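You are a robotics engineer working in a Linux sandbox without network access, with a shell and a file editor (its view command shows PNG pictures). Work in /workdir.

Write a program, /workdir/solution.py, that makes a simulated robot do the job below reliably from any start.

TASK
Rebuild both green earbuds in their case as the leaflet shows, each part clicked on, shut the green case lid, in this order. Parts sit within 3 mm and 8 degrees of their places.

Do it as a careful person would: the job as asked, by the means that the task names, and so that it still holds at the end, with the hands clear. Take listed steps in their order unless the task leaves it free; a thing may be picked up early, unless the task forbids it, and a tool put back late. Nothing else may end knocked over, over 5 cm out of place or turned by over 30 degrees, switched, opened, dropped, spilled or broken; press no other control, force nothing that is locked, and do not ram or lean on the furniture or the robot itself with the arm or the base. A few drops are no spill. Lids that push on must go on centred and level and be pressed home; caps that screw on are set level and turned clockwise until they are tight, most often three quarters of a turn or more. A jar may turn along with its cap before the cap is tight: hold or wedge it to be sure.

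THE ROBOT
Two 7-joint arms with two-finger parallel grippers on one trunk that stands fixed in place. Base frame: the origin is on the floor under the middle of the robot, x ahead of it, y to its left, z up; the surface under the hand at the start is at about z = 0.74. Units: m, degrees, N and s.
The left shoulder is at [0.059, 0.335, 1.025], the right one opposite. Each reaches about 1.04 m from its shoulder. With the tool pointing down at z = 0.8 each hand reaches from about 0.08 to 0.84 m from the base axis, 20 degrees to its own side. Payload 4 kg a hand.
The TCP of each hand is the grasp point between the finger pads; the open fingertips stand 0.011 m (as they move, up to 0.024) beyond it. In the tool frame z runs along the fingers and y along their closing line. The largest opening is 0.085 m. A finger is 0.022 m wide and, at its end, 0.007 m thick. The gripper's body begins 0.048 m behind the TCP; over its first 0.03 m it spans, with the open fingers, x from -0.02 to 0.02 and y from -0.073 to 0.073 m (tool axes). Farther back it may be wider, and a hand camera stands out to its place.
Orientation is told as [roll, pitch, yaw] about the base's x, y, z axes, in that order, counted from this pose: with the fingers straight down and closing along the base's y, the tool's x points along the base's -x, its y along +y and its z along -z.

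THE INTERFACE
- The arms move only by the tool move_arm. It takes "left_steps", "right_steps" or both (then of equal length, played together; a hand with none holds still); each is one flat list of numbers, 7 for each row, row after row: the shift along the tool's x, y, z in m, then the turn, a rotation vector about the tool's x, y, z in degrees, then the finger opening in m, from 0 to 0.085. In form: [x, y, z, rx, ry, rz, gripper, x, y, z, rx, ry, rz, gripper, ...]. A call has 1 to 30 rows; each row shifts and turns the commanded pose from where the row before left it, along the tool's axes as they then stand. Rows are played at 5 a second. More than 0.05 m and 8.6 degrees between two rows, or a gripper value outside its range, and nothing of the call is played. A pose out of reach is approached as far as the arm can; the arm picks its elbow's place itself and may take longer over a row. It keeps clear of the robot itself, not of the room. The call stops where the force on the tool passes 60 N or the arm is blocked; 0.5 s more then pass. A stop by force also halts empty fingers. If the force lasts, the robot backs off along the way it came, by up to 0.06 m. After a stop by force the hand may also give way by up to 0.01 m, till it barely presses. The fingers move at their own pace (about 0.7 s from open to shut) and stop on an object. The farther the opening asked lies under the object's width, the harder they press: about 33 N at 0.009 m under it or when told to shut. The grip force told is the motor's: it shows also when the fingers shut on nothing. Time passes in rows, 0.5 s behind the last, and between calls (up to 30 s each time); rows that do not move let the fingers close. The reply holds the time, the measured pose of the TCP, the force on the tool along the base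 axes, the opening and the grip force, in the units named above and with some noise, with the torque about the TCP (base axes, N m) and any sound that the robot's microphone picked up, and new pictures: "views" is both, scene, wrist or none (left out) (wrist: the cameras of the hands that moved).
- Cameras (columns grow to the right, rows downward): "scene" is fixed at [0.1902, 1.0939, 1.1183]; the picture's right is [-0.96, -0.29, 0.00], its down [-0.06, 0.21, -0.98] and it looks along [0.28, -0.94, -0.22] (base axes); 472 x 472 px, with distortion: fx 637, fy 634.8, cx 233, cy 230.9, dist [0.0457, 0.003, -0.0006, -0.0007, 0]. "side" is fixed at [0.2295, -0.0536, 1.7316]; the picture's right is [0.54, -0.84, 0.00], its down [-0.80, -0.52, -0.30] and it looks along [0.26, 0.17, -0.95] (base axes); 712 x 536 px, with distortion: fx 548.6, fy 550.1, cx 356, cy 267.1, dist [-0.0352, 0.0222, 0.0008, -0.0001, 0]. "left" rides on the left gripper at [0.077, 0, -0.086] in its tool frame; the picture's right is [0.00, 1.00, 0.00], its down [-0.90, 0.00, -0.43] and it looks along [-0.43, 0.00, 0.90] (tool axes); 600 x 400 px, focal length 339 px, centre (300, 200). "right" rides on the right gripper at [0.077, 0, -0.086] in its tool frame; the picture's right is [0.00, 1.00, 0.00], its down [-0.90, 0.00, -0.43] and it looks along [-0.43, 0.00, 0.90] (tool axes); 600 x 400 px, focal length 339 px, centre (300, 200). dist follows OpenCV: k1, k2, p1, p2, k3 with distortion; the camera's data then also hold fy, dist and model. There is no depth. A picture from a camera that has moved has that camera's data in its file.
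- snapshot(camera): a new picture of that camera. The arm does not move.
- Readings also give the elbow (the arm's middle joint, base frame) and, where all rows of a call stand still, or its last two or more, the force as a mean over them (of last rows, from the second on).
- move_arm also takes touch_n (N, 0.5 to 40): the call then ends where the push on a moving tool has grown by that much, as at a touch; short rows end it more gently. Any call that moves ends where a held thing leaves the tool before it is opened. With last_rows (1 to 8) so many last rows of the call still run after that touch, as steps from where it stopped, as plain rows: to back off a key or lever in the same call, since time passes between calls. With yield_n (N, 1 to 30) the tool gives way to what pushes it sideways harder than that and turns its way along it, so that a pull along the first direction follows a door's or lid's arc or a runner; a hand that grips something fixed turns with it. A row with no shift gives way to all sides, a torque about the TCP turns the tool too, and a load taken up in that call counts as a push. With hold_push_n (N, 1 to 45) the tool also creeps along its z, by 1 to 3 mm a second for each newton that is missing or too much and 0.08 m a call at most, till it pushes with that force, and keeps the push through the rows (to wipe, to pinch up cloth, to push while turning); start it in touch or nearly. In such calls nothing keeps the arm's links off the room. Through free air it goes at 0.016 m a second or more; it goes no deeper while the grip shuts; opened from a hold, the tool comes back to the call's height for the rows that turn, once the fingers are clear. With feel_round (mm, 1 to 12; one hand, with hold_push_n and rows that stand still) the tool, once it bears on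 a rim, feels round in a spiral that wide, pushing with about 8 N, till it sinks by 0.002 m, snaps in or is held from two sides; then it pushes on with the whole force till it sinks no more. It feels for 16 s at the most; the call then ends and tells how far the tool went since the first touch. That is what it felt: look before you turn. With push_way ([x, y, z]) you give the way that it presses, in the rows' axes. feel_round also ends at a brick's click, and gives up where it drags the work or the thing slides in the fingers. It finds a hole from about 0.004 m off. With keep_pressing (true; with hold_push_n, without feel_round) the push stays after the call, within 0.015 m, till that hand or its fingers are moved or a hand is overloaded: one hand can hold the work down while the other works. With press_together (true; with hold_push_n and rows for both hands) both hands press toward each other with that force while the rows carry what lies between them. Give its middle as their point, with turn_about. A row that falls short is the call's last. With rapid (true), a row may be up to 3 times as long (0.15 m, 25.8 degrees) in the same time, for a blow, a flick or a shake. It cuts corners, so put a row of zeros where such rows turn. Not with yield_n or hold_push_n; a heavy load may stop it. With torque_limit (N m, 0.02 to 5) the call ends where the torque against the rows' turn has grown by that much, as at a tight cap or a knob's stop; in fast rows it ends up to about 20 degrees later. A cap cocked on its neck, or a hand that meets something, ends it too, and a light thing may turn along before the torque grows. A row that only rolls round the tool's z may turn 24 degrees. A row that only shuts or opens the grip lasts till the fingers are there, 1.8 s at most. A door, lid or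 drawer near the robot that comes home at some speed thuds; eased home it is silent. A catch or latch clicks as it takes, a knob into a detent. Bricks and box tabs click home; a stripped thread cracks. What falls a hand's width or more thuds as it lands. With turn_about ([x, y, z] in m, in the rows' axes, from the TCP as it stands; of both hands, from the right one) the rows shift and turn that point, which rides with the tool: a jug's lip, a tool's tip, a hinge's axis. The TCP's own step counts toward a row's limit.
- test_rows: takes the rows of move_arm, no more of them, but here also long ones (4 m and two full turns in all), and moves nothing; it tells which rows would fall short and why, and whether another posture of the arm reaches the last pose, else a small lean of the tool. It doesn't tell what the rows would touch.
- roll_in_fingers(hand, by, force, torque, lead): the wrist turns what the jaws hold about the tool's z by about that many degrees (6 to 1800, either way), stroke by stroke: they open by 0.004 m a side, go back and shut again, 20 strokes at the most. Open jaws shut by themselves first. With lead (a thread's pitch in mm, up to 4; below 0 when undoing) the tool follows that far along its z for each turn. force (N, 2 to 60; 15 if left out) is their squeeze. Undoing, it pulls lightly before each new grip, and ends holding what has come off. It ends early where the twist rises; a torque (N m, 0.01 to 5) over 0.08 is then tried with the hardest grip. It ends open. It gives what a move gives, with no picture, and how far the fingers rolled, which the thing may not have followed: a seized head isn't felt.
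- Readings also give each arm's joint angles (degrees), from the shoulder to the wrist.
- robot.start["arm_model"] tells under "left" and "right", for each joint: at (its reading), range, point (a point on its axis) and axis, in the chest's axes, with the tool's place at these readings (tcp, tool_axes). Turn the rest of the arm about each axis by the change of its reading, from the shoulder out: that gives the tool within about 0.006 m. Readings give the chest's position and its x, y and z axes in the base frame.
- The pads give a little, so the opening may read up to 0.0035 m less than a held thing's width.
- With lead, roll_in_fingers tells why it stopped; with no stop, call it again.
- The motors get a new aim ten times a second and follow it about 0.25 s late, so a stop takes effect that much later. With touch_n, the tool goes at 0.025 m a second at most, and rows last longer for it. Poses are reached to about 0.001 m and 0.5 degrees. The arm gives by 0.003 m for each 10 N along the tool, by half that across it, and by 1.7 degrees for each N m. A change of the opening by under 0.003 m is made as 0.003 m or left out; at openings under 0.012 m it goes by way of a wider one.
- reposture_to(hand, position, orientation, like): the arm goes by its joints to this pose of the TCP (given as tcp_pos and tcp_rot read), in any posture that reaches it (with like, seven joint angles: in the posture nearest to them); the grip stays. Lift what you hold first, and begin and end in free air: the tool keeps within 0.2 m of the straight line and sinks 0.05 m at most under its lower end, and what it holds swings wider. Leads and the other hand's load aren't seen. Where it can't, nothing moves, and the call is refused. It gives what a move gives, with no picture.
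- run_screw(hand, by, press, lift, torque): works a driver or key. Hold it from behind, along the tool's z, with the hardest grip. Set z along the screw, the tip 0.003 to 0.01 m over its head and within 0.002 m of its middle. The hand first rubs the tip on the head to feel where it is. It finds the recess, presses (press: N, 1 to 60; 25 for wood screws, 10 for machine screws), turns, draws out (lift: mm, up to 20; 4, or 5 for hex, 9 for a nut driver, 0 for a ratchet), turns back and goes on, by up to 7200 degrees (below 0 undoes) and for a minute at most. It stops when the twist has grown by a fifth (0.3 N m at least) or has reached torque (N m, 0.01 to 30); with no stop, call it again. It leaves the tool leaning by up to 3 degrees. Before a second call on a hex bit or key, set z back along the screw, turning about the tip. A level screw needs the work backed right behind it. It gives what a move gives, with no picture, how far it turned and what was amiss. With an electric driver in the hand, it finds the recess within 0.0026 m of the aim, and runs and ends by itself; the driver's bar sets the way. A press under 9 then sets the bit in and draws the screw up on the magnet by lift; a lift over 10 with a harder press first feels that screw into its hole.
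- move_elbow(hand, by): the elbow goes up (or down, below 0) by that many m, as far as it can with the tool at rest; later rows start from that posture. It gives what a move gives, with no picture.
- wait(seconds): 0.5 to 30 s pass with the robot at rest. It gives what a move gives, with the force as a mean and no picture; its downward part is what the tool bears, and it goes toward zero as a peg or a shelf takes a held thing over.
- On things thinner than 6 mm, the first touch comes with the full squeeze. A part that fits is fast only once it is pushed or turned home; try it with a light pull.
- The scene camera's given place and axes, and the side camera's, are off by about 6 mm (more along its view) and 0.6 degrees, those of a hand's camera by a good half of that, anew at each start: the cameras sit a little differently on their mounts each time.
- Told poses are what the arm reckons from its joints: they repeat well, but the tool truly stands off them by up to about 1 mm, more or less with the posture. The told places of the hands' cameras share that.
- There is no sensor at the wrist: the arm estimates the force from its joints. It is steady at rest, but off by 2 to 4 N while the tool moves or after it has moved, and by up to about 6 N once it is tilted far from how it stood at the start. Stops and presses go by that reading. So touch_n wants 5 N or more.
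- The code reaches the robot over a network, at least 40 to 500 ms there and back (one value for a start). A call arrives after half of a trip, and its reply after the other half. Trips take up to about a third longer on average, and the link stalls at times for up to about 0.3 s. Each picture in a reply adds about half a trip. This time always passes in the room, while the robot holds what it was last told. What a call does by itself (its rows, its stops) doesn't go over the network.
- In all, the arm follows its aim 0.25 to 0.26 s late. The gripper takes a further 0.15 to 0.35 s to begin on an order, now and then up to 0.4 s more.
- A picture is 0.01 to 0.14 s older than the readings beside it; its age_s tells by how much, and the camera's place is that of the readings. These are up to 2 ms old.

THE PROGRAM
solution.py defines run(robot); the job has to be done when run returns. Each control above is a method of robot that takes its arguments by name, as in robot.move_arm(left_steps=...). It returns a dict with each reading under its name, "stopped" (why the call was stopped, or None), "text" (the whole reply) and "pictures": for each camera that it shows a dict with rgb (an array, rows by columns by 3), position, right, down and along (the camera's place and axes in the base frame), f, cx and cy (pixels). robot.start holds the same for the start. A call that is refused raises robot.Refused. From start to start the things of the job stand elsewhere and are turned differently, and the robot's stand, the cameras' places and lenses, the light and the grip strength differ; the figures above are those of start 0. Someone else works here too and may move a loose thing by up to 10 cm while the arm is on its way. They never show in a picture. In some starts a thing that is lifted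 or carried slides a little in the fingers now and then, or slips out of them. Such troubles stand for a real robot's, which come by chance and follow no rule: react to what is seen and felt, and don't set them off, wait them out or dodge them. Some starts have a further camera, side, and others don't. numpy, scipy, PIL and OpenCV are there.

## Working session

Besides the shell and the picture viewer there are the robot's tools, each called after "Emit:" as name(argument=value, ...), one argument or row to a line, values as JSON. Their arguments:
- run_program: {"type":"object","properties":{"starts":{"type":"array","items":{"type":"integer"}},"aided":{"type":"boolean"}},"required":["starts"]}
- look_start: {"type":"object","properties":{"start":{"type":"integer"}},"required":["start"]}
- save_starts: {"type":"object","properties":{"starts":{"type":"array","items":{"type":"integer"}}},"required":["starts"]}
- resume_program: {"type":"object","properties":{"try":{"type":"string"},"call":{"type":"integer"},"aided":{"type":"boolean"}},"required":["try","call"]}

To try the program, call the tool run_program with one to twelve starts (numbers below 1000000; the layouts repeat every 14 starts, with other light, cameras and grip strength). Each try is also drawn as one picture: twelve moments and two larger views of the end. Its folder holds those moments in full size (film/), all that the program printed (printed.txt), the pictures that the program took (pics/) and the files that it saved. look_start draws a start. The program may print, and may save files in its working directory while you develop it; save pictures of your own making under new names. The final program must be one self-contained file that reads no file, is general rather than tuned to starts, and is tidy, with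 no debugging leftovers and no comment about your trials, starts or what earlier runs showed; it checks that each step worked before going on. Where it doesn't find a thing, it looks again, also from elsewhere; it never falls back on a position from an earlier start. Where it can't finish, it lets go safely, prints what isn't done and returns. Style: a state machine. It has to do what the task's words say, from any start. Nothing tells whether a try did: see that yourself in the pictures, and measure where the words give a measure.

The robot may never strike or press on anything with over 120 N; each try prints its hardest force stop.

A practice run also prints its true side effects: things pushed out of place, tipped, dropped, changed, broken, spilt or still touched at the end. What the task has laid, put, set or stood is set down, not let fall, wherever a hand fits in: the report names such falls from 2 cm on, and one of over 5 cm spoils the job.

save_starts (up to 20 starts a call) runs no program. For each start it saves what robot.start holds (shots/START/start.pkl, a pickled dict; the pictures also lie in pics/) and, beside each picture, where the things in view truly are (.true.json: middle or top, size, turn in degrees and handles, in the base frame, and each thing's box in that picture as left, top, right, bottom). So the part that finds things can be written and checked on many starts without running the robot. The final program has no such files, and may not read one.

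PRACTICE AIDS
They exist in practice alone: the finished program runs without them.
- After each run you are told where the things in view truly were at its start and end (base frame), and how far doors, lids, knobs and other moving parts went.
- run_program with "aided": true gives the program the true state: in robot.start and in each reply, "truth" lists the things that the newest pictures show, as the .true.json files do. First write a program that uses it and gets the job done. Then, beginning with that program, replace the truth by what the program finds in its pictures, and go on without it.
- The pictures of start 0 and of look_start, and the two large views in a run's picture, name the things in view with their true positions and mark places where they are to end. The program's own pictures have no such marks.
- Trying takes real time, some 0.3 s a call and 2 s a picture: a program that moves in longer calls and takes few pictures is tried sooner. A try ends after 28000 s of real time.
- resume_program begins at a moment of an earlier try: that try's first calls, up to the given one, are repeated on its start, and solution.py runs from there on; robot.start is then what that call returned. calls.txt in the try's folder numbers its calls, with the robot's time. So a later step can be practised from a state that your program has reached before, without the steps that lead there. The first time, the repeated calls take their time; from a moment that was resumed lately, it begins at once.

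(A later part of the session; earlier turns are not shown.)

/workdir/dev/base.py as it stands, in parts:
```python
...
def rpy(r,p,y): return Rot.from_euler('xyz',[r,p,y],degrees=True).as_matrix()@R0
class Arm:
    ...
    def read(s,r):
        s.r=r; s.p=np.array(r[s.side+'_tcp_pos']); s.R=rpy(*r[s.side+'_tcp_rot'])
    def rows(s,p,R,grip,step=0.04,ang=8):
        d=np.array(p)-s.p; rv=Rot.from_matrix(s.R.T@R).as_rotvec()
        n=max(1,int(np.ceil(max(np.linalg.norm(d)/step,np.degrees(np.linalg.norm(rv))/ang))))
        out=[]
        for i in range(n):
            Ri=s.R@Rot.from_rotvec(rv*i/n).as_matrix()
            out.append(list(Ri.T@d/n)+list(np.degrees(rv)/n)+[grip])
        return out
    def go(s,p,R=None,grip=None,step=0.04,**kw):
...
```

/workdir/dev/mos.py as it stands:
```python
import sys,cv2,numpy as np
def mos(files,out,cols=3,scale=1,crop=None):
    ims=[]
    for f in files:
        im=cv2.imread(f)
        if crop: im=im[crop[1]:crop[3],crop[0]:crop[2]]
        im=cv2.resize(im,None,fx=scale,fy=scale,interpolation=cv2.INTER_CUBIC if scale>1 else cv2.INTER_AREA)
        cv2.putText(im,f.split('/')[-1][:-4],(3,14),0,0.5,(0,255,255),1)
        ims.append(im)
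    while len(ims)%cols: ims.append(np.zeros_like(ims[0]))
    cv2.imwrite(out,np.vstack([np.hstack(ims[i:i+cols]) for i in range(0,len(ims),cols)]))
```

Emit:
run_program(
  starts=[0],
)

```text
start 0: the program ran to its end; ended at 109 s after 83 calls; force stops 0; side effects: none; picture: runs/004_start0/film.png
truly, at the start (base frame, m): earbud body middle [0.527, -0.205, 0.742], turned -73.0 degrees; earbud body middle [0.477, 0.048, 0.742], turned -10.0 degrees; stick battery middle [0.561, 0.088, 0.746], turned -75.0 degrees; stem board middle [0.542, 0.151, 0.747], turned -94.0 degrees; stem lid middle [0.628, 0.173, 0.747], turned -110.0 degrees; earbud speaker middle [0.408, 0.044, 0.743], turned 81.0 degrees; earbud dome middle [0.446, 0.21, 0.747], turned 99.0 degrees; soft ear tip middle [0.625, -0.362, 0.745], turned -28.0 degrees; stick battery middle [0.553, -0.024, 0.746], turned -110.0 degrees; stem board middle [0.587, -0.052, 0.747], turned -106.0 degrees; stem lid middle [0.647, -0.059, 0.747], turned -109.0 degrees; earbud speaker middle [0.538, 0.015, 0.747], turned -101.0 degrees; earbud dome middle [0.448, -0.016, 0.747], turned -56.0 degrees; soft ear tip middle [0.701, -0.007, 0.744], turned 163.0 degrees; green case lid middle [0.661, 0.03, 0.777], turned to 106.0 degrees (shut 0.0, open 106.0); purple wide plug middle [0.58, -0.318, 0.744], turned -90.0 degrees
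truly, at the end (base frame, m): earbud body middle [0.527, -0.205, 0.742], turned -73.0 degrees; earbud body middle [0.477, 0.048, 0.742], turned -10.0 degrees; stick battery middle [0.561, 0.088, 0.746], turned -75.0 degrees; stem board middle [0.542, 0.151, 0.747], turned -94.0 degrees; stem lid middle [0.628, 0.173, 0.747], turned -110.0 degrees; earbud speaker middle [0.408, 0.044, 0.743], turned 81.0 degrees; earbud dome middle [0.446, 0.21, 0.747], turned 99.0 degrees; soft ear tip middle [0.625, -0.362, 0.745], turned -28.0 degrees; stick battery middle [0.553, -0.024, 0.746], turned -110.0 degrees; stem board middle [0.587, -0.052, 0.747], turned -106.0 degrees; stem lid middle [0.647, -0.059, 0.747], turned -109.0 degrees; earbud speaker middle [0.538, 0.015, 0.747], turned -101.0 degrees; earbud dome middle [0.448, -0.016, 0.747], turned -56.0 degrees; soft ear tip middle [0.701, -0.007, 0.744], turned 163.0 degrees; green case lid middle [0.661, 0.03, 0.777], turned to 106.0 degrees (shut 0.0, open 106.0); green earbud case middle [0.608, 0.03, 0.748], turned -90.0 degrees
truly, parts that move: green case lid turns from 0 (shut) to 106 (open) degrees: 106 at the start, 106 to 106 on the way, 106 at the end
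1, 0.0602, 0.769] [-0.2, 0.2, 0.0] [-0.8, -1.7, 1.9] 0.014 0.2 None
u 81.3 [0.5351, 0.0599, 0.7698] [-0.2, 0.2, 0.0] [-1.1, -1.4, 1.1] 0.014 0.0 None
u 82.8 [0.5349, 0.0601, 0.771] [-0.2, 0.2, 0.0] [-2.0, -1.5, 0.7] 0.014 0.0 None
u 84.2 [0.535, 0.0599, 0.7719] [-0.2, 0.2, 0.0] [-1.8, -1.6, 0.3] 0.014 0.0 None
up 85.6 [0.5349, 0.0599, 0.7916] [-0.2, 0.2, 0.0] [-0.4, -2.3, 1.0] 0.014 0.1 None
g 86.6 [0.5348, 0.0599, 0.7915] [-0.2, 0.2, 0.0] [-0.4, -2.4, 1.0] 0.022 0.1 None
w 87.8 [0.5349, 0.06, 0.7916] [-0.2, 0.2, 0.0] [-0.3, -2.5, 1.0] 0.022 0.1 None
dn 88.9 [0.5344, 0.0597, 0.7733] [-0.2, 0.2, 0.0] [0.1, -0.5, 0.7] 0.022 0.2 None
touch 91.5 [0.5346, 0.0604, 0.7686] [-0.2, 0.2, 0.0] [-0.8, -1.9, 0.5] 0.022 0.0 stopped in row 10 (left hand): the force on the tool changed by as much as was asked; the commanded pose now lies on the row's line, as far along as the tool got
w 92.5 [0.5348, 0.0602, 0.7686] [-0.2, 0.2, 0.0] [-0.2, -2.2, 0.0] 0.022 0.1 None
p 93.9 [0.5348, 0.0602, 0.7686] [-0.2, 0.1, 0.0] [-0.6, -2.1, 2.2] 0.022 0.0 None
p 95.3 [0.5348, 0.0602, 0.7685] [-0.2, 0.1, 0.0] [-1.1, -1.7, 4.1] 0.022 0.0 None
p 96.7 [0.5348, 0.0602, 0.7685] [-0.2, 0.1, 0.0] [-1.7, -1.3, 5.9] 0.022 0.3 None
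p 98.0 [0.5348, 0.0602, 0.7685] [-0.1, 0.1, 0.0] [-2.2, -1.0, 7.7] 0.022 0.6 None
u 99.4 [0.5348, 0.0602, 0.7685] [-0.1, 0.1, 0.0] [-1.7, -1.4, 6.0] 0.022 0.4 None
u 100.8 [0.5348, 0.0602, 0.7685] [-0.2, 0.1, 0.0] [-1.1, -1.7, 4.2] 0.022 0.2 None
u 102.2 [0.5348, 0.0602, 0.7686] [-0.2, 0.1, 0.0] [-0.6, -2.0, 2.6] 0.022 0.2 None
u 103.5 [0.5349, 0.0602, 0.7686] [-0.2, 0.2, 0.0] [0.1, -2.2, 0.2] 0.022 0.1 None
u 104.9 [0.5349, 0.0602, 0.7697] [-0.2, 0.2, 0.0] [-0.1, -0.7, -0.2] 0.022 0.1 None
u 106.3 [0.5348, 0.0602, 0.7707] [-0.2, 0.2, 0.0] [-0.5, -1.7, 0.3] 0.022 0.0 None
u 107.7 [0.5348, 0.0602, 0.772] [-0.2, 0.2, 0.0] [-0.3, -1.5, 0.0] 0.022 0.0 None
up 109.0 [0.5349, 0.06, 0.7919] [-0.2, 0.2, 0.0] [-0.8, -1.3, -0.6] 0.022 0.0 None
{'stopped': None, 'text': 'left hand would fall short: row 1 (row 1: joint 4 at its end (1 is at the shoulder); short by 0.094 m and 0.0 degrees; no clear posture reaches the last pose from here; it does with the tool turned by [0.0, -30.0, 0.0] degrees about the base axes)', 'left hand would fall short': 'row 1 (row 1: joint 4 at its end (1 is at the shoulder); short by 0.094 m and 0.0 degrees; no clear posture reaches the last pose from here; it does with the tool turned by [0.0, -30.0, 0.0] degrees about the base axes)', 'pictures': {}}
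```

```bash
cd /workdir; cat runs/004_start0/printed.txt | cut -c1-600 | head -90; tail -5 runs/004_start0/printed.txt | cut -c1-900
```

```text
start 0.0 [0.5079, 0.1932, 0.9948] [0.0, -0.1, 0.0] [0.0, 0.0, 0.0] 0.0851 0.0 None
a 1.2 [0.4913, 0.0748, 0.934] [0.3, 0.1, -23.8] [-0.1, -2.1, 0.9] 0.0851 0.0 None
w 2.3 [0.491, 0.075, 0.9345] [0.0, -0.2, -23.9] [0.3, -1.2, 2.0] 0.0851 0.2 None
w 3.3 [0.491, 0.075, 0.9345] [0.0, -0.2, -23.9] [0.4, -1.3, 2.1] 0.0851 0.1 None
w 4.4 [0.491, 0.075, 0.9345] [0.0, -0.2, -23.9] [0.4, -1.3, 2.0] 0.0851 0.1 None
b 5.7 [0.4918, 0.0755, 0.9354] [0.0, -0.2, -0.1] [-1.4, -1.4, 1.2] 0.0851 0.0 None
c 6.7 [0.4914, 0.0745, 0.8551] [0.1, -0.1, -0.1] [0.3, -2.0, 2.3] 0.0851 0.0 None
c0 7.4 [0.4915, 0.0748, 0.8553] [0.1, -0.1, -0.1] [0.5, -1.9, 2.1] 0.0851 0.0 None
c0 8.2 [0.4915, 0.0748, 0.8553] [0.1, -0.1, -0.1] [0.3, -1.8, 2.1] 0.0851 0.0 None
w 9.3 [0.4915, 0.0748, 0.8553] [0.1, -0.1, -0.1] [0.4, -1.7, 2.1] 0.0851 0.1 None
w 10.3 [0.4915, 0.0748, 0.8553] [0.1, -0.1, -0.1] [0.4, -1.8, 2.0] 0.0851 0.1 None
w 12.9 [0.54, 0.1001, 0.7996] [0.1, -0.1, 0.0] [-0.5, -1.4, 0.5] 0.0851 0.1 None
w 15.4 [0.5346, 0.0603, 0.8001] [-0.2, 0.3, 0.0] [-0.4, -1.8, 1.2] 0.0851 0.0 None
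g 17.0 [0.5345, 0.0603, 0.8001] [-0.2, 0.3, 0.0] [-0.3, -1.7, 1.2] 0.0 25.9 None
w 18.1 [0.5345, 0.0603, 0.8001] [-0.2, 0.3, 0.0] [-0.3, -1.8, 1.2] 0.0 25.4 None
dn 19.2 [0.5351, 0.06, 0.7732] [-0.2, 0.3, 0.0] [-0.9, -2.7, 0.1] 0.0 26.3 None
touch 21.2 [0.5356, 0.0598, 0.7684] [-0.1, 0.3, 0.0] [-1.7, -0.3, 2.7] 0.0 25.6 stopped in row 7 (left hand): the force on the tool changed by as much as was asked; the commanded pose now lies on the row's line, as far along as the tool got
time: 21.2
left_tcp_pos: [0.5356, 0.0598, 0.7684]
left_tcp_rot: [-0.1, 0.3, 0.0]
left_wrist_force: [-1.7, -0.3, 2.7]
left_moment: [-0.07, -0.19, 0.03]
left_opening: 0.0
left_grip_force: 25.6
left_joint angles: [11.6, 55.0, -32.7, 83.2, 33.7, 52.0, 125.7]
left_elbow: [0.397, 0.267, 1.2689]
right_tcp_pos: [0.5069, -0.1952, 1.0186]
right_tcp_rot: [0.0, 0.0, 0.0]
right_wrist_force: [0.8, 1.0, -0.3]
right_moment: [0.01, 0.21, 0.1]
right_opening: 0.0851
right_grip_force: 0.0
right_joint angles: [-12.0, 30.0, -47.0, 81.4, 22.0, 78.0, 144.3]
right_elbow: [0.261, -0.3802, 1.3912]
left joints allow a turn about the tool's z of: [70.0, -360.0]
chest position: [0.0, -0.0002, 1.025]
chest axes: [[1.0, 0.0, 0.0], [0.0, 1.0, 0.0], [0.0, 0.0, 1.0]]
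stopped in row 7 (left hand): the force on the tool changed by as much as was asked; the commanded pose now lies on the row's line, as far along as the tool got
w 22.2 [0.5356, 0.0597, 0.7684] [-0.2, 0.3, 0.0] [-1.5, -0.5, 2.3] 0.0 25.5 None
p 23.6 [0.5356, 0.0597, 0.7684] [-0.2, 0.3, 0.0] [-2.0, -0.2, 4.7] 0.0 25.5 None
p 25.0 [0.5356, 0.0597, 0.7683] [-0.1, 0.2, 0.0] [-2.6, 0.0, 6.5] 0.0 25.4 None
p 26.4 [0.5356, 0.0597, 0.7683] [-0.1, 0.2, 0.0] [-3.2, 0.6, 8.3] 0.0 25.5 None
p 27.7 [0.5356, 0.0597, 0.7683] [-0.1, 0.1, 0.0] [-3.7, 0.8, 10.1] 0.0 26.1 None
u 29.1 [0.5356, 0.0597, 0.7683] [-0.1, 0.2, 0.0] [-3.1, 0.5, 8.4] 0.0 25.6 None
u 30.5 [0.5356, 0.0597, 0.7683] [-0.1, 0.2, 0.0] [-2.6, 0.2, 6.6] 0.0 25.6 None
u 31.9 [0.5356, 0.0597, 0.7683] [-0.2, 0.3, 0.0] [-2.0, -0.3, 5.0] 0.0 25.9 None
u 33.2 [0.5356, 0.0597, 0.7684] [-0.2, 0.3, 0.0] [-1.5, -0.6, 2.6] 0.0 25.1 None
u 34.6 [0.5353, 0.06, 0.7698] [-0.2, 0.3, 0.0] [0.2, -0.3, 1.4] 0.0 25.2 None
u 36.0 [0.5354, 0.0599, 0.7707] [-0.2, 0.3, 0.0] [0.6, 0.1, 1.4] 0.0 25.5 None
u 37.3 [0.5353, 0.06, 0.7717] [-0.2, 0.3, 0.0] [0.1, -0.8, 0.9] 0.0 25.5 None
up 38.7 [0.5346, 0.06, 0.7913] [-0.2, 0.3, 0.0] [0.4, -1.2, 1.2] 0.0 25.2 None
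g 39.9 [0.5345, 0.06, 0.7913] [-0.2, 0.3, 0.0] [0.5, -1.2, 1.2] 0.0079 0.0 None
w 41.0 [0.5345, 0.06, 0.7913] [-0.2, 0.3, 0.0] [0.6, -1.1, 1.2] 0.0079 0.1 None
dn 42.1 [0.5348, 0.0598, 0.7734] [-0.2, 0.3, 0.0] [-1.8, -0.3, 0.8] 0.0079 0.1 None
touch 44.5 [0.5349, 0.0603, 0.7687] [-0.1, 0.3, 0.0] [0.3, -1.8, 2.0] 0.0079 0.2 stopped in row 9 (left hand): the force on the tool changed by as much as was asked; the commanded pose now lies on the row's line, as far along as the tool got
w 45.5 [0.5349, 0.0602, 0.7687] [-0.1, 0.3, 0.0] [0.6, -2.0, 1.8] 0.0079 0.4 None
p 46.9 [0.5349, 0.0602, 0.7686] [-0.1, 0.3, 0.0] [0.1, -1.8, 4.1] 0.0079 0.4 None
p 48.3 [0.5349, 0.0601, 0.7686] [-0.1, 0.2, 0.0] [-0.5, -1.4, 5.8] 0.0079 0.2 None
p 49.6 [0.5349, 0.0601, 0.7686] [-0.1, 0.2, 0.0] [-1.1, -1.2, 7.7] 0.0079 0.1 None
p 51.0 [0.5349, 0.0601, 0.7685] [-0.1, 0.1, 0.0] [-1.6, -0.7, 9.4] 0.0079 0.5 None
u 52.4 [0.5349, 0.0601, 0.7686] [-0.1, 0.2, 0.0] [-1.1, -1.1, 7.7] 0.0079 0.5 None
u 53.7 [0.5349, 0.0601, 0.7686] [-0.1, 0.2, 0.0] [-0.4, -1.5, 5.9] 0.0079 0.2 None
u 55.1 [0.5349, 0.0601, 0.7686] [-0.1, 0.3, 0.0] [0.1, -1.7, 4.3] 0.0079 0.1 None
u 56.5 [0.535, 0.0602, 0.7687] [-0.1, 0.3, 0.0] [0.7, -2.1, 1.7] 0.0079 0.0 None
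u 57.9 [0.5349, 0.0601, 0.7698] [-0.2, 0.3, 0.0] [-0.4, -2.3, 1.3] 0.0079 0.0 None
u 59.2 [0.5349, 0.0602, 0.771] [-0.2, 0.3, 0.0] [-1.4, -2.4, 1.4] 0.0079 0.1 None
u 60.6 [0.5349, 0.0601, 0.7719] [-0.2, 0.3, 0.0] [-1.5, -1.6, 1.3] 0.0079 0.1 None
up 62.0 [0.5345, 0.06, 0.7914] [-0.2, 0.3, 0.0] [-1.5, -2.1, 1.9] 0.0079 0.0 None
g 63.2 [0.5345, 0.06, 0.7914] [-0.2, 0.3, 0.0] [-1.5, -2.1, 1.8] 0.014 0.1 None
w 64.2 [0.5345, 0.06, 0.7914] [-0.2, 0.3, 0.0] [-1.6, -2.1, 1.8] 0.014 0.0 None
dn 65.4 [0.535, 0.0599, 0.7736] [-0.2, 0.2, 0.0] [-0.8, -1.4, 1.9] 0.014 0.1 None
touch 67.8 [0.5351, 0.0599, 0.769] [-0.2, 0.2, 0.0] [-1.2, -0.8, 2.0] 0.014 0.4 stopped in row 9 (left hand): the force on the tool changed by as much as was asked; the commanded pose now lies on the row's line, as far along as the tool got
w 68.9 [0.5353, 0.0598, 0.769] [-0.2, 0.2, 0.0] [-0.9, -1.0, 1.7] 0.014 0.0 None
p 70.3 [0.5353, 0.0598, 0.7689] [-0.2, 0.1, 0.0] [-1.3, -0.8, 3.9] 0.014 0.2 None
p 71.6 [0.5353, 0.0597, 0.7689] [-0.2, 0.1, 0.0] [-1.8, -0.5, 5.7] 0.014 0.4 None
p 73.1 [0.5352, 0.0598, 0.7689] [-0.2, 0.0, 0.0] [-1.4, -1.5, 7.1] 0.014 0.3 None
p 74.5 [0.5352, 0.0597, 0.7689] [-0.2, 0.0, 0.0] [-2.8, 0.1, 9.3] 0.014 0.3 None
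u 75.8 [0.5352, 0.0598, 0.7689] [-0.2, 0.0, 0.0] [-1.4, -1.5, 7.1] 0.014 0.2 None
u 77.2 [0.5353, 0.0598, 0.7689] [-0.2, 0.1, 0.0] [-1.7, -0.6, 5.8] 0.014 0.5 None
u 78.6 [0.5353, 0.0599, 0.7689] [-0.2, 0.1, 0.0] [-0.7, -1.9, 4.0] 0.0137 0.1 None
u 80.0 [0.5351, 0.0602, 0.769] [-0.2, 0.2, 0.0] [-0.8, -1.7, 1.9] 0.014 0.2 None
u 81.3 [0.5351, 0.0599, 0.7698] [-0.2, 0.2, 0.0] [-1.1, -1.4, 1.1] 0.014 0.0 None
u 82.8 [0.5349, 0.0601, 0.771] [-0.2, 0.2, 0.0] [-2.0, -1.5, 0.7] 0.014 0.0 None
u 84.2 [0.535, 0.0599, 0.7719] [-0.2, 0.2, 0.0] [-1.8, -1.6, 0.3] 0.014 0.0 None
up 85.6 [0.5349, 0.0599, 0.7916] [-0.2, 0.2, 0.0] [-0.4, -2.3, 1.0] 0.014 0.1 None
g 86.6 [0.5348, 0.0599, 0.7915] [-0.2, 0.2, 0.0] [-0.4, -2.4, 1.0] 0.022 0.1 None
w 87.8 [0.5349, 0.06, 0.7916] [-0.2, 0.2, 0.0] [-0.3, -2.5, 1.0] 0.022 0.1 None
dn 88.9 [0.5344, 0.0597, 0.7733] [-0.2, 0.2, 0.0] [0.1, -0.5, 0.7] 0.022 0.2 None
touch 91.5 [0.5346, 0.0604, 0.7686] [-0.2, 0.2, 0.0] [-0.8, -1.9, 0.5] 0.022 0.0 stopped in row 10 (left hand): the force on the tool changed by as much as was asked; the commanded pose now lies on the row's line, as far along as the tool got
w 92.5 [0.5348, 0.0602, 0.7686] [-0.2, 0.2, 0.0] [-0.2, -2.2, 0.0] 0.022 0.1 None
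u 104.9 [0.5349, 0.0602, 0.7697] [-0.2, 0.2, 0.0] [-0.1, -0.7, -0.2] 0.022 0.1 None
u 106.3 [0.5348, 0.0602, 0.7707] [-0.2, 0.2, 0.0] [-0.5, -1.7, 0.3] 0.022 0.0 None
u 107.7 [0.5348, 0.0602, 0.772] [-0.2, 0.2, 0.0] [-0.3, -1.5, 0.0] 0.022 0.0 None
up 109.0 [0.5349, 0.06, 0.7919] [-0.2, 0.2, 0.0] [-0.8, -1.3, -0.6] 0.022 0.0 None
{'stopped': None, 'text': 'left hand would fall short: row 1 (row 1: joint 4 at its end (1 is at the shoulder); short by 0.094 m and 0.0 degrees; no clear posture reaches the last pose from here; it does with the tool turned by [0.0, -30.0, 0.0] degrees about the base axes)', 'left hand would fall short': 'row 1 (row 1: joint 4 at its end (1 is at the shoulder); short by 0.094 m and 0.0 degrees; no clear posture reaches the last pose from here; it does with the tool turned by [0.0, -30.0, 0.0] degrees about the base axes)', 'pictures': {}}
```

```bash
cd /workdir; cat >> dev/base.py <<'E'
TIP=0.0246
def show(tag,r,s='left'):
    snd={k:v for k,v in r.items() if 'sound' in k or 'hear' in k}
    print(tag,r['time'],r[s+'_tcp_pos'],r[s+'_tcp_rot'],r[s+'_wrist_force'],r[s+'_opening'],r[s+'_grip_force'],(r['stopped'] or '')[:60],snd or '')
class A2(Arm):
    def mv(s,rows,**k):
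        r=s.robot.move_arm(**{s.side+'_steps':[float(v) for row in rows for v in row]},**k); s.read(r); return r
    def still(s,n=1,**k): return s.mv([[0,0,0,0,0,0,s.grip]]*n,**k)
    def rel(s,d,n=1,rest=1,**k):
        d=s.R.T@np.array(d,float)/n
        return s.mv([list(d)+[0,0,0,s.grip]]*n+[[0,0,0,0,0,0,s.grip]]*rest,**k)
    def fine(s,p,R=None,tol=0.00025,**k):
        R=s.R if R is None else R
        s.go(p,R); s.still()
        for i in range(4):
            if np.linalg.norm(s.p-p)<tol and Rot.from_matrix(s.R.T@R).magnitude()<0.004: break
            s.mv(s.rows(p,R,s.grip)+[[0,0,0,0,0,0,s.grip]])
        if k: s.still(**k)
        return s.r
    def set(s,g):
        s.grip=g; s.still(1); return s.still(1)
def find(r,name,near):
    c=[t for t in r['truth'] if t['name']==name]
    return min(c,key=lambda t:np.linalg.norm(np.array(t['centre'][:2])-near[:2]))
E
cat dev/base.py > solution.py; cat >> solution.py <<'E'
def pick(L,p,yaw,ztip,op,cl):
    L.go([L.p[0],L.p[1],0.85],grip=op); L.go([p[0],p[1],0.85],rpy(0,0,yaw))
    L.fine(np.array([p[0],p[1],ztip+TIP+0.012]),rpy(0,0,yaw),views='wrist')
    L.fine(np.array([p[0],p[1],ztip+TIP]),rpy(0,0,yaw))
    show('shut',L.set(cl))
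    L.rel([0,0,0.02],2,views='wrist')
def place(L,p,ztip,op,name,F=22):
    L.go([L.p[0],L.p[1],0.85]); L.go([0.58,p[1],0.85],rpy(0,0,0)); L.go([0.58,p[1],0.81])
    L.fine(np.array([p[0],p[1],ztip+TIP+0.008]),rpy(0,0,0),views='wrist')
    L.fine(np.array([p[0],p[1],ztip+TIP+0.004]),rpy(0,0,0))
    for i in range(22):
        r=L.rel([0,0,-0.001],1,2); show(name,r)
        if r['left_wrist_force'][2]>F or 'click' in r['text']: break
    if 'click' in r['text']: print([l for l in r['text'].split('\n') if 'click' in l])
    r=L.still(views='wrist')
    while L.r['left_wrist_force'][2]>3: L.rel([0,0,0.0015],1,2)
    L.set(op); r=L.rel([0,0,0.02],2,2,views='wrist'); print(find(r,name,p))
def run(robot):
    L=A2(robot,'left'); Rr=A2(robot,'right')
    Rr.go(Rr.p+[0,-0.1,0.05])
    a=np.radians(-10); p=np.array([0.477,0.048])-0.009*np.array([np.cos(a),np.sin(a)])
    pick(L,p,170,0.7422,0.02,0.004)
    place(L,np.array([0.619,0.0435]),0.749,0.014,'earbud body')
    pick(L,np.array([0.561,0.088]),105,0.7455,0.016,0.0)
    place(L,np.array([0.619,0.0435]),0.752,0.01,'stick battery')
    pick(L,np.array([0.628,0.173]),70,0.746,0.02,0.004)
    place(L,np.array([0.619,0.0435]),0.754,0.014,'stem lid')
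E
```

```text
(no output)
```

Emit:
run_program(
  starts=[0],
  aided=true,
)

```text
start 0: the program ran to its end; ended at 226 s after 200 calls; force stops 0; side effects: none; picture: runs/005_start0/film.png
truly, at the start (base frame, m): earbud body middle [0.527, -0.205, 0.742], turned -73.0 degrees; earbud body middle [0.477, 0.048, 0.742], turned -10.0 degrees; stick battery middle [0.561, 0.088, 0.746], turned -75.0 degrees; stem board middle [0.542, 0.151, 0.747], turned -94.0 degrees; stem lid middle [0.628, 0.173, 0.747], turned -110.0 degrees; earbud speaker middle [0.408, 0.044, 0.743], turned 81.0 degrees; earbud dome middle [0.446, 0.21, 0.747], turned 99.0 degrees; soft ear tip middle [0.625, -0.362, 0.745], turned -28.0 degrees; stick battery middle [0.553, -0.024, 0.746], turned -110.0 degrees; stem board middle [0.587, -0.052, 0.747], turned -106.0 degrees; stem lid middle [0.647, -0.059, 0.747], turned -109.0 degrees; earbud speaker middle [0.538, 0.015, 0.747], turned -101.0 degrees; earbud dome middle [0.448, -0.016, 0.747], turned -56.0 degrees; soft ear tip middle [0.701, -0.007, 0.744], turned 163.0 degrees; green case lid middle [0.661, 0.03, 0.777], turned to 106.0 degrees (shut 0.0, open 106.0); purple wide plug middle [0.58, -0.318, 0.744], turned -90.0 degrees
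truly, at the end (base frame, m): earbud body middle [0.527, -0.205, 0.742], turned -73.0 degrees; earbud body middle [0.61, 0.042, 0.772], turned 179.0 degrees; stick battery middle [0.561, 0.088, 0.746], turned -75.0 degrees; stem board middle [0.542, 0.151, 0.747], turned -94.0 degrees; stem lid middle [0.619, 0.042, 0.776], turned 180.0 degrees; earbud speaker middle [0.408, 0.044, 0.743], turned 81.0 degrees; earbud dome middle [0.446, 0.21, 0.747], turned 99.0 degrees; soft ear tip middle [0.625, -0.362, 0.745], turned -28.0 degrees; stick battery middle [0.553, -0.024, 0.746], turned -110.0 degrees; stem board middle [0.587, -0.052, 0.747], turned -106.0 degrees; stem lid middle [0.647, -0.059, 0.747], turned -109.0 degrees; earbud speaker middle [0.538, 0.015, 0.747], turned -101.0 degrees; earbud dome middle [0.448, -0.016, 0.747], turned -56.0 degrees; soft ear tip middle [0.701, -0.007, 0.744], turned 163.0 degrees; green case lid middle [0.661, 0.029, 0.777], turned to 106.0 degrees (shut 0.0, open 106.0); green earbud case middle [0.608, 0.029, 0.748], turned -90.0 degrees
truly, parts that move: green case lid turns from 0 (shut) to 106 (open) degrees: 106 at the start, 105.8 to 106 on the way, 106 at the end
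] [-0.2, -0.2, -0.1] [-3.6, 0.3, 16.1] 0.0 22.9  
stick battery 132.3 [0.6195, 0.0428, 0.7769] [-0.2, -0.2, -0.1] [-4.3, 0.7, 18.0] 0.0 23.1  
stick battery 133.5 [0.6195, 0.0428, 0.7768] [-0.2, -0.2, -0.1] [-5.4, 1.2, 18.4] 0.0 22.6  
stick battery 134.7 [0.6197, 0.0426, 0.7767] [-0.2, -0.2, -0.1] [-5.5, 1.3, 19.9] 0.0 22.8  
stick battery 135.9 [0.6197, 0.0426, 0.7767] [-0.2, -0.2, -0.1] [-5.8, 1.4, 20.8] 0.0 22.4  
stick battery 137.1 [0.62, 0.0425, 0.7764] [-0.2, -0.3, -0.1] [-6.5, 1.4, 24.5] 0.0 23.1  
{'name': 'stick battery', 'centre': [0.561, 0.088, 0.746], 'size': [0.021, 0.006, 0.004], 'yaw': -75.0, 'tilt': 0, 'foot_top_z': [0.744, 0.748]}
shut 172.1 [0.6282, 0.1727, 0.7705] [0.0, 0.0, 70.0] [-1.7, -1.4, 1.2] 0.0088 12.8  
stem lid 190.6 [0.6191, 0.0437, 0.7815] [-0.2, 0.3, 0.4] [-0.7, -2.9, 1.1] 0.0092 13.8  
stem lid 191.8 [0.6191, 0.044, 0.7805] [-0.2, 0.3, 0.4] [-0.2, -1.9, 1.1] 0.0092 14.1  
stem lid 193.0 [0.6192, 0.0439, 0.7802] [-0.2, 0.3, 0.4] [-0.5, -2.1, 2.5] 0.0092 13.8  
stem lid 194.2 [0.6192, 0.0439, 0.7801] [-0.2, 0.3, 0.4] [-0.4, -2.1, 3.3] 0.0092 14.3  
stem lid 195.4 [0.6192, 0.0435, 0.7797] [-0.2, 0.3, 0.4] [-0.1, -1.9, 4.9] 0.0092 14.1  
stem lid 196.6 [0.6195, 0.0432, 0.7795] [-0.2, 0.2, 0.4] [-1.5, -2.2, 6.8] 0.0092 13.9  
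stem lid 197.7 [0.6196, 0.0433, 0.7794] [-0.3, 0.2, 0.4] [-1.6, -2.4, 7.7] 0.0092 14.3  
stem lid 198.9 [0.6196, 0.0432, 0.7794] [-0.3, 0.1, 0.4] [-0.6, -2.1, 8.3] 0.0092 13.8  
stem lid 200.1 [0.6192, 0.0433, 0.7786] [-0.3, 0.2, 0.4] [-1.3, -0.5, 9.8] 0.0092 14.2  {'heard': 'snap'}
stem lid 201.2 [0.6195, 0.0433, 0.7785] [-0.3, 0.2, 0.4] [-2.2, -0.5, 11.0] 0.0092 13.9  
stem lid 202.4 [0.6201, 0.0431, 0.7784] [-0.3, 0.2, 0.4] [-2.7, -0.1, 11.9] 0.0092 14.1  
stem lid 203.6 [0.6201, 0.043, 0.7784] [-0.3, 0.1, 0.4] [-2.6, 0.4, 13.9] 0.0092 14.3  
stem lid 204.7 [0.6201, 0.0429, 0.7783] [-0.3, 0.1, 0.4] [-2.6, 0.7, 14.3] 0.0092 14.2  
stem lid 205.9 [0.6202, 0.0428, 0.7783] [-0.3, 0.1, 0.4] [-3.2, 1.1, 17.8] 0.0092 13.8  
stem lid 207.1 [0.6202, 0.0428, 0.7783] [-0.3, 0.1, 0.4] [-3.7, 1.4, 17.8] 0.0092 13.8  
stem lid 208.2 [0.6203, 0.0428, 0.7782] [-0.3, 0.1, 0.4] [-4.2, 1.8, 21.2] 0.0092 13.8  
stem lid 209.4 [0.6203, 0.0427, 0.7782] [-0.3, 0.1, 0.4] [-5.0, 2.1, 20.1] 0.0092 14.1  
stem lid 210.6 [0.6203, 0.0427, 0.7782] [-0.3, 0.1, 0.4] [-4.6, 2.0, 22.1] 0.0092 13.9  
{'name': 'stem lid', 'centre': [0.62, 0.042, 0.776], 'size': [0.025, 0.01, 0.006], 'yaw': 180.0, 'tilt': 2, 'foot_top_z': [0.773, 0.779]}
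```

```bash
cd /workdir; cat runs/005_start0/printed.txt | cut -c1-220; python3 -c "
import sys,glob; sys.path.insert(0,'dev')
from mos import *
f=sorted(glob.glob('runs/005_start0/pics/*left.png'))
mos(f[1:],'v/b.png',5,scale=2.2,crop=(220,170,380,330))"
```

```text
shut 22.2 [0.468, 0.0494, 0.7661] [0.0, -0.1, 170.0] [-1.0, -0.5, 0.8] 0.0095 19.1  
earbud body 43.5 [0.6186, 0.0433, 0.7768] [0.0, 0.2, 0.2] [-0.1, -1.6, 0.3] 0.0095 19.1  
earbud body 44.7 [0.6188, 0.0432, 0.7765] [0.0, 0.1, 0.2] [-0.4, -1.6, 1.5] 0.0095 19.4  
earbud body 45.9 [0.6189, 0.0432, 0.7764] [0.0, 0.2, 0.2] [-1.4, -0.9, 3.8] 0.0095 19.6  
earbud body 47.0 [0.619, 0.0431, 0.7763] [0.0, 0.1, 0.1] [-1.8, -0.6, 5.4] 0.0095 19.5  
earbud body 48.2 [0.6191, 0.0431, 0.7763] [0.0, 0.1, 0.1] [-2.3, -0.3, 7.0] 0.0095 19.2  
earbud body 49.4 [0.619, 0.043, 0.7762] [-0.1, 0.1, 0.1] [-2.1, -1.1, 7.9] 0.0095 19.0  
earbud body 50.6 [0.6192, 0.043, 0.7762] [-0.1, 0.0, 0.1] [-2.6, -0.8, 9.4] 0.0095 19.0  
earbud body 51.7 [0.6192, 0.043, 0.7761] [-0.1, -0.1, 0.1] [-2.1, -0.3, 10.5] 0.0095 19.4  
earbud body 52.9 [0.6192, 0.043, 0.7761] [-0.1, -0.1, 0.1] [-2.6, -0.1, 12.0] 0.0095 19.5  
earbud body 54.1 [0.6192, 0.0429, 0.7761] [-0.1, -0.1, 0.1] [-3.2, 0.3, 13.5] 0.0095 19.0  
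earbud body 55.2 [0.6192, 0.0429, 0.7761] [-0.1, -0.1, 0.1] [-3.2, 0.3, 13.5] 0.0095 19.2  
earbud body 56.4 [0.6192, 0.0429, 0.776] [-0.1, -0.1, 0.1] [-3.7, 0.6, 15.0] 0.0095 19.1  
earbud body 57.6 [0.6191, 0.0428, 0.776] [-0.1, -0.1, 0.1] [-4.4, 1.0, 16.5] 0.0095 19.2  
earbud body 58.8 [0.6191, 0.0428, 0.7759] [-0.1, -0.1, 0.1] [-5.1, 1.4, 18.0] 0.0095 18.9  
earbud body 59.9 [0.6191, 0.0428, 0.7759] [-0.1, -0.2, 0.1] [-5.6, 1.8, 19.6] 0.0095 19.7  
earbud body 61.1 [0.6191, 0.0428, 0.7759] [-0.1, -0.2, 0.1] [-6.2, 2.1, 21.1] 0.0095 19.4  
earbud body 62.3 [0.6191, 0.0428, 0.7759] [-0.1, -0.2, 0.1] [-6.8, 2.5, 22.8] 0.0095 19.5  
{'name': 'earbud body', 'centre': [0.609, 0.044, 0.751], 'size': [0.044, 0.018, 0.005], 'yaw': -180.0, 'tilt': 0, 'foot_top_z': [0.749, 0.754]}
shut 96.8 [0.5612, 0.0873, 0.772] [-0.1, -0.2, 104.8] [-1.9, -2.2, 4.2] 0.0 22.4  
stick battery 115.9 [0.6183, 0.0437, 0.7793] [-0.1, 0.0, 0.0] [-1.7, -1.1, 1.2] 0.0 26.0  
stick battery 117.1 [0.6184, 0.0438, 0.7782] [-0.1, 0.0, 0.0] [-1.5, -1.8, 0.6] 0.0 25.7  
stick battery 118.3 [0.6185, 0.0436, 0.7774] [-0.1, 0.0, 0.0] [-1.0, -1.7, 1.0] 0.0 23.3  
stick battery 119.5 [0.6185, 0.0436, 0.7773] [-0.1, 0.0, 0.0] [-1.1, -1.5, 2.7] 0.0 22.8  
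stick battery 120.6 [0.6186, 0.0435, 0.7772] [-0.1, 0.0, 0.0] [-1.5, -1.3, 5.2] 0.0 23.1  
stick battery 121.8 [0.6188, 0.0434, 0.7772] [-0.1, 0.0, 0.0] [-2.1, -0.9, 5.7] 0.0 23.4  
stick battery 123.0 [0.6189, 0.0433, 0.7772] [-0.1, 0.0, 0.0] [-2.3, -0.7, 6.7] 0.0 23.2  
stick battery 124.1 [0.619, 0.0432, 0.7771] [-0.1, 0.0, 0.0] [-2.7, -0.4, 7.9] 0.0 22.8  
stick battery 125.3 [0.6191, 0.0431, 0.7771] [-0.2, -0.1, -0.1] [-2.8, -0.9, 10.4] 0.0 23.0  
stick battery 126.5 [0.6192, 0.0431, 0.777] [-0.2, -0.1, -0.1] [-3.2, -0.8, 10.8] 0.0 22.8  
stick battery 127.7 [0.6193, 0.0431, 0.777] [-0.2, -0.1, -0.1] [-3.6, -0.5, 13.5] 0.0 22.6  
stick battery 128.8 [0.6194, 0.043, 0.777] [-0.2, -0.2, 0.0] [-3.1, -0.1, 15.8] 0.0 22.8  
stick battery 130.0 [0.6195, 0.0429, 0.7769] [-0.2, -0.2, 0.0] [-4.3, 0.7, 19.2] 0.0 22.6  
stick battery 131.2 [0.6195, 0.0428, 0.7769] [-0.2, -0.2, -0.1] [-3.6, 0.3, 16.1] 0.0 22.9  
stick battery 132.3 [0.6195, 0.0428, 0.7769] [-0.2, -0.2, -0.1] [-4.3, 0.7, 18.0] 0.0 23.1  
stick battery 133.5 [0.6195, 0.0428, 0.7768] [-0.2, -0.2, -0.1] [-5.4, 1.2, 18.4] 0.0 22.6  
stick battery 134.7 [0.6197, 0.0426, 0.7767] [-0.2, -0.2, -0.1] [-5.5, 1.3, 19.9] 0.0 22.8  
stick battery 135.9 [0.6197, 0.0426, 0.7767] [-0.2, -0.2, -0.1] [-5.8, 1.4, 20.8] 0.0 22.4  
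stick battery 137.1 [0.62, 0.0425, 0.7764] [-0.2, -0.3, -0.1] [-6.5, 1.4, 24.5] 0.0 23.1  
{'name': 'stick battery', 'centre': [0.561, 0.088, 0.746], 'size': [0.021, 0.006, 0.004], 'yaw': -75.0, 'tilt': 0, 'foot_top_z': [0.744, 0.748]}
shut 172.1 [0.6282, 0.1727, 0.7705] [0.0, 0.0, 70.0] [-1.7, -1.4, 1.2] 0.0088 12.8  
stem lid 190.6 [0.6191, 0.0437, 0.7815] [-0.2, 0.3, 0.4] [-0.7, -2.9, 1.1] 0.0092 13.8  
stem lid 191.8 [0.6191, 0.044, 0.7805] [-0.2, 0.3, 0.4] [-0.2, -1.9, 1.1] 0.0092 14.1  
stem lid 193.0 [0.6192, 0.0439, 0.7802] [-0.2, 0.3, 0.4] [-0.5, -2.1, 2.5] 0.0092 13.8  
stem lid 194.2 [0.6192, 0.0439, 0.7801] [-0.2, 0.3, 0.4] [-0.4, -2.1, 3.3] 0.0092 14.3  
stem lid 195.4 [0.6192, 0.0435, 0.7797] [-0.2, 0.3, 0.4] [-0.1, -1.9, 4.9] 0.0092 14.1  
stem lid 196.6 [0.6195, 0.0432, 0.7795] [-0.2, 0.2, 0.4] [-1.5, -2.2, 6.8] 0.0092 13.9  
stem lid 197.7 [0.6196, 0.0433, 0.7794] [-0.3, 0.2, 0.4] [-1.6, -2.4, 7.7] 0.0092 14.3  
stem lid 198.9 [0.6196, 0.0432, 0.7794] [-0.3, 0.1, 0.4] [-0.6, -2.1, 8.3] 0.0092 13.8  
stem lid 200.1 [0.6192, 0.0433, 0.7786] [-0.3, 0.2, 0.4] [-1.3, -0.5, 9.8] 0.0092 14.2  {'heard': 'snap'}
stem lid 201.2 [0.6195, 0.0433, 0.7785] [-0.3, 0.2, 0.4] [-2.2, -0.5, 11.0] 0.0092 13.9  
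stem lid 202.4 [0.6201, 0.0431, 0.7784] [-0.3, 0.2, 0.4] [-2.7, -0.1, 11.9] 0.0092 14.1  
stem lid 203.6 [0.6201, 0.043, 0.7784] [-0.3, 0.1, 0.4] [-2.6, 0.4, 13.9] 0.0092 14.3  
stem lid 204.7 [0.6201, 0.0429, 0.7783] [-0.3, 0.1, 0.4] [-2.6, 0.7, 14.3] 0.0092 14.2  
stem lid 205.9 [0.6202, 0.0428, 0.7783] [-0.3, 0.1, 0.4] [-3.2, 1.1, 17.8] 0.0092 13.8  
stem lid 207.1 [0.6202, 0.0428, 0.7783] [-0.3, 0.1, 0.4] [-3.7, 1.4, 17.8] 0.0092 13.8  
stem lid 208.2 [0.6203, 0.0428, 0.7782] [-0.3, 0.1, 0.4] [-4.2, 1.8, 21.2] 0.0092 13.8  
stem lid 209.4 [0.6203, 0.0427, 0.7782] [-0.3, 0.1, 0.4] [-5.0, 2.1, 20.1] 0.0092 14.1  
stem lid 210.6 [0.6203, 0.0427, 0.7782] [-0.3, 0.1, 0.4] [-4.6, 2.0, 22.1] 0.0092 13.9  
{'name': 'stem lid', 'centre': [0.62, 0.042, 0.776], 'size': [0.025, 0.01, 0.006], 'yaw': 180.0, 'tilt': 2, 'foot_top_z': [0.773, 0.779]}
```

View /workdir/v/b.png

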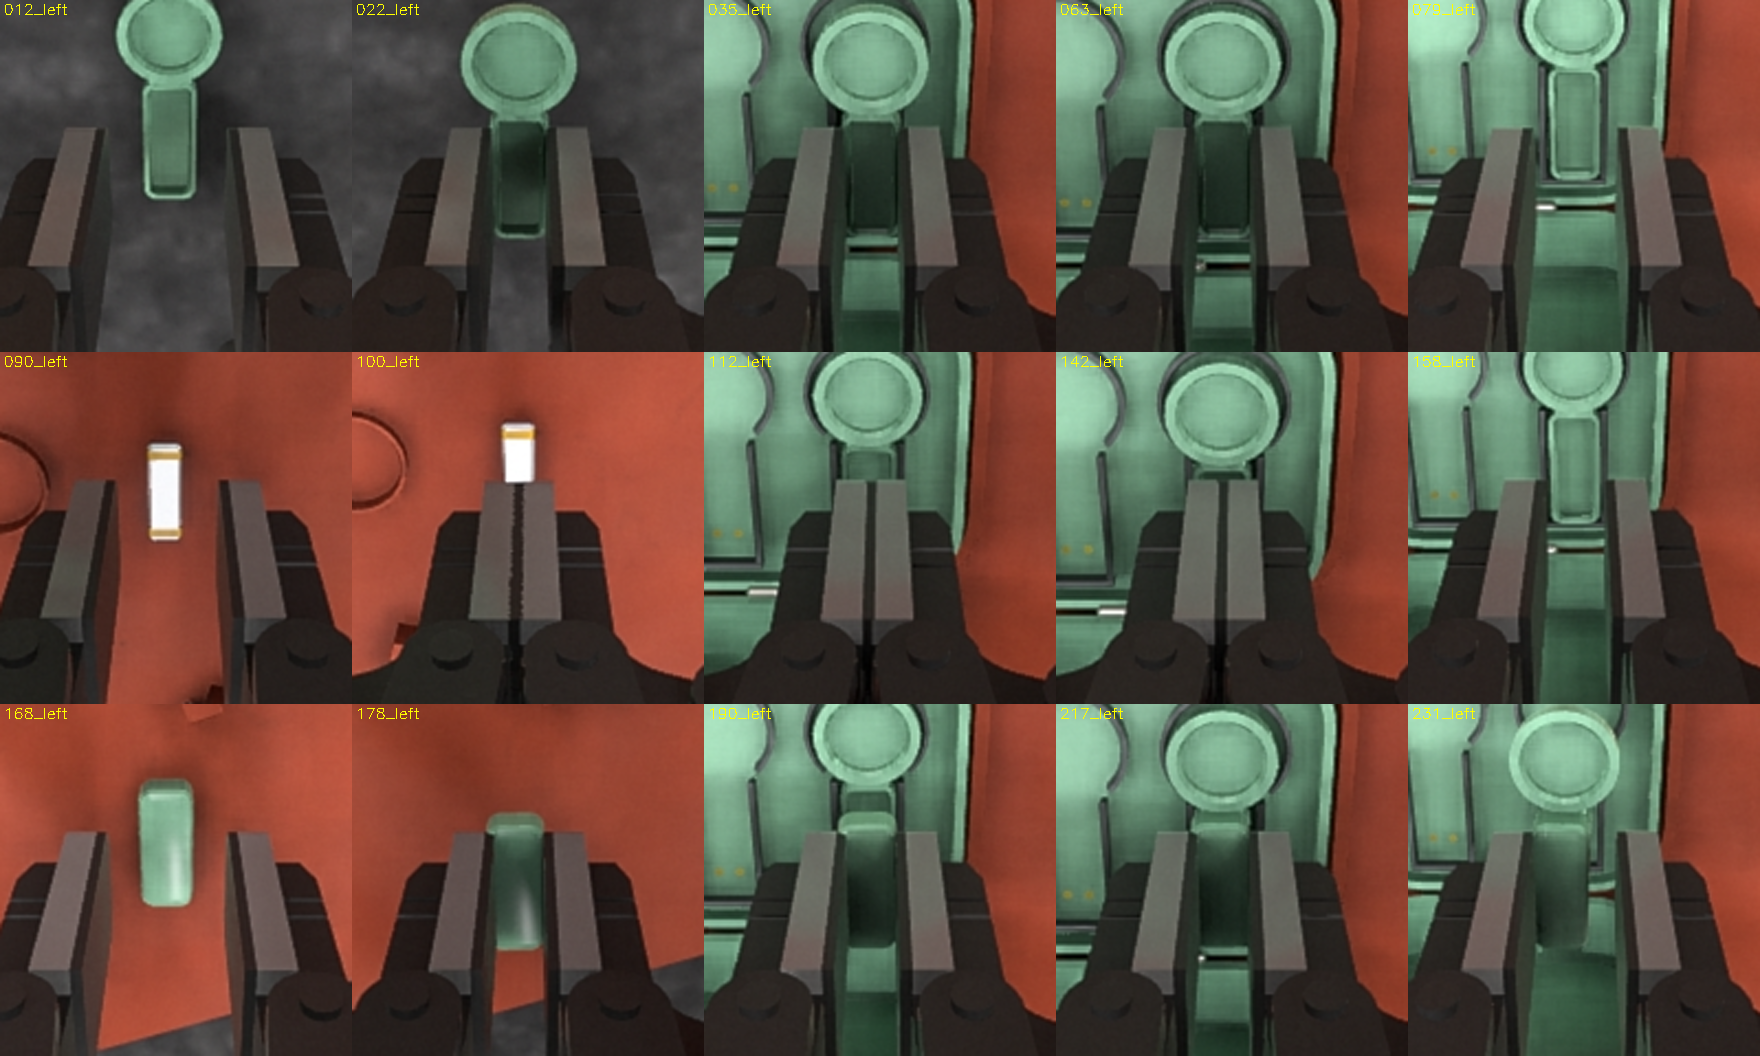

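```bash
cd /workdir; tail -22 runs/005_start0/calls.txt | tr '\n' ';'; ls runs/005_start0/film
cat dev/base.py > solution.py; cat >> solution.py <<'E'
def run(robot):
    L=A2(robot,'left'); Rr=A2(robot,'right'); L.grip=0.004
    show('s',robot.start)
    Rr.go([0.45,-0.15,0.9],rpy(0,0,-45)); Rr.go([0.56,-0.06,0.80],rpy(0,-35,-45+90+0)) if 0 else None
    while L.r['left_wrist_force'][2]>3: show('u',L.rel([0,0,0.0015],1,2))
    for g in (0.014,0.018,0.022):
        L.set(g); r=L.still(views='wrist'); show('o',r); print(find(r,'stem lid',np.array([0.62,0.04])))
    r=L.rel([0,0,0.005],2,2,views='wrist');show('o',r); print(find(r,'stem lid',np.array([0.62,0.04])))
    r=L.rel([0,0,0.015],2,2,views='wrist');show('o',r); print(find(r,'stem lid',np.array([0.62,0.04])))
E
```

```text
179 202.4 s move_arm;180 203.6 s move_arm;181 204.7 s move_arm;182 205.9 s move_arm;183 207.1 s move_arm;184 208.2 s move_arm;185 209.4 s move_arm;186 210.6 s move_arm;187 211.4 s move_arm;188 212.6 s move_arm;189 213.8 s move_arm;190 214.9 s move_arm;191 216.1 s move_arm;192 217.3 s move_arm;193 218.4 s move_arm;194 219.6 s move_arm;195 220.8 s move_arm;196 221.9 s move_arm;197 223.1 s move_arm;198 224.1 s move_arm;199 224.9 s move_arm;200 226.2 s move_arm;00_0s.png
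01_19s.png
02_36s.png
03_53s.png
04_70s.png
05_88s.png
06_105s.png
07_124s.png
08_147s.png
09_173s.png
10_204s.png
11_226s.png
```

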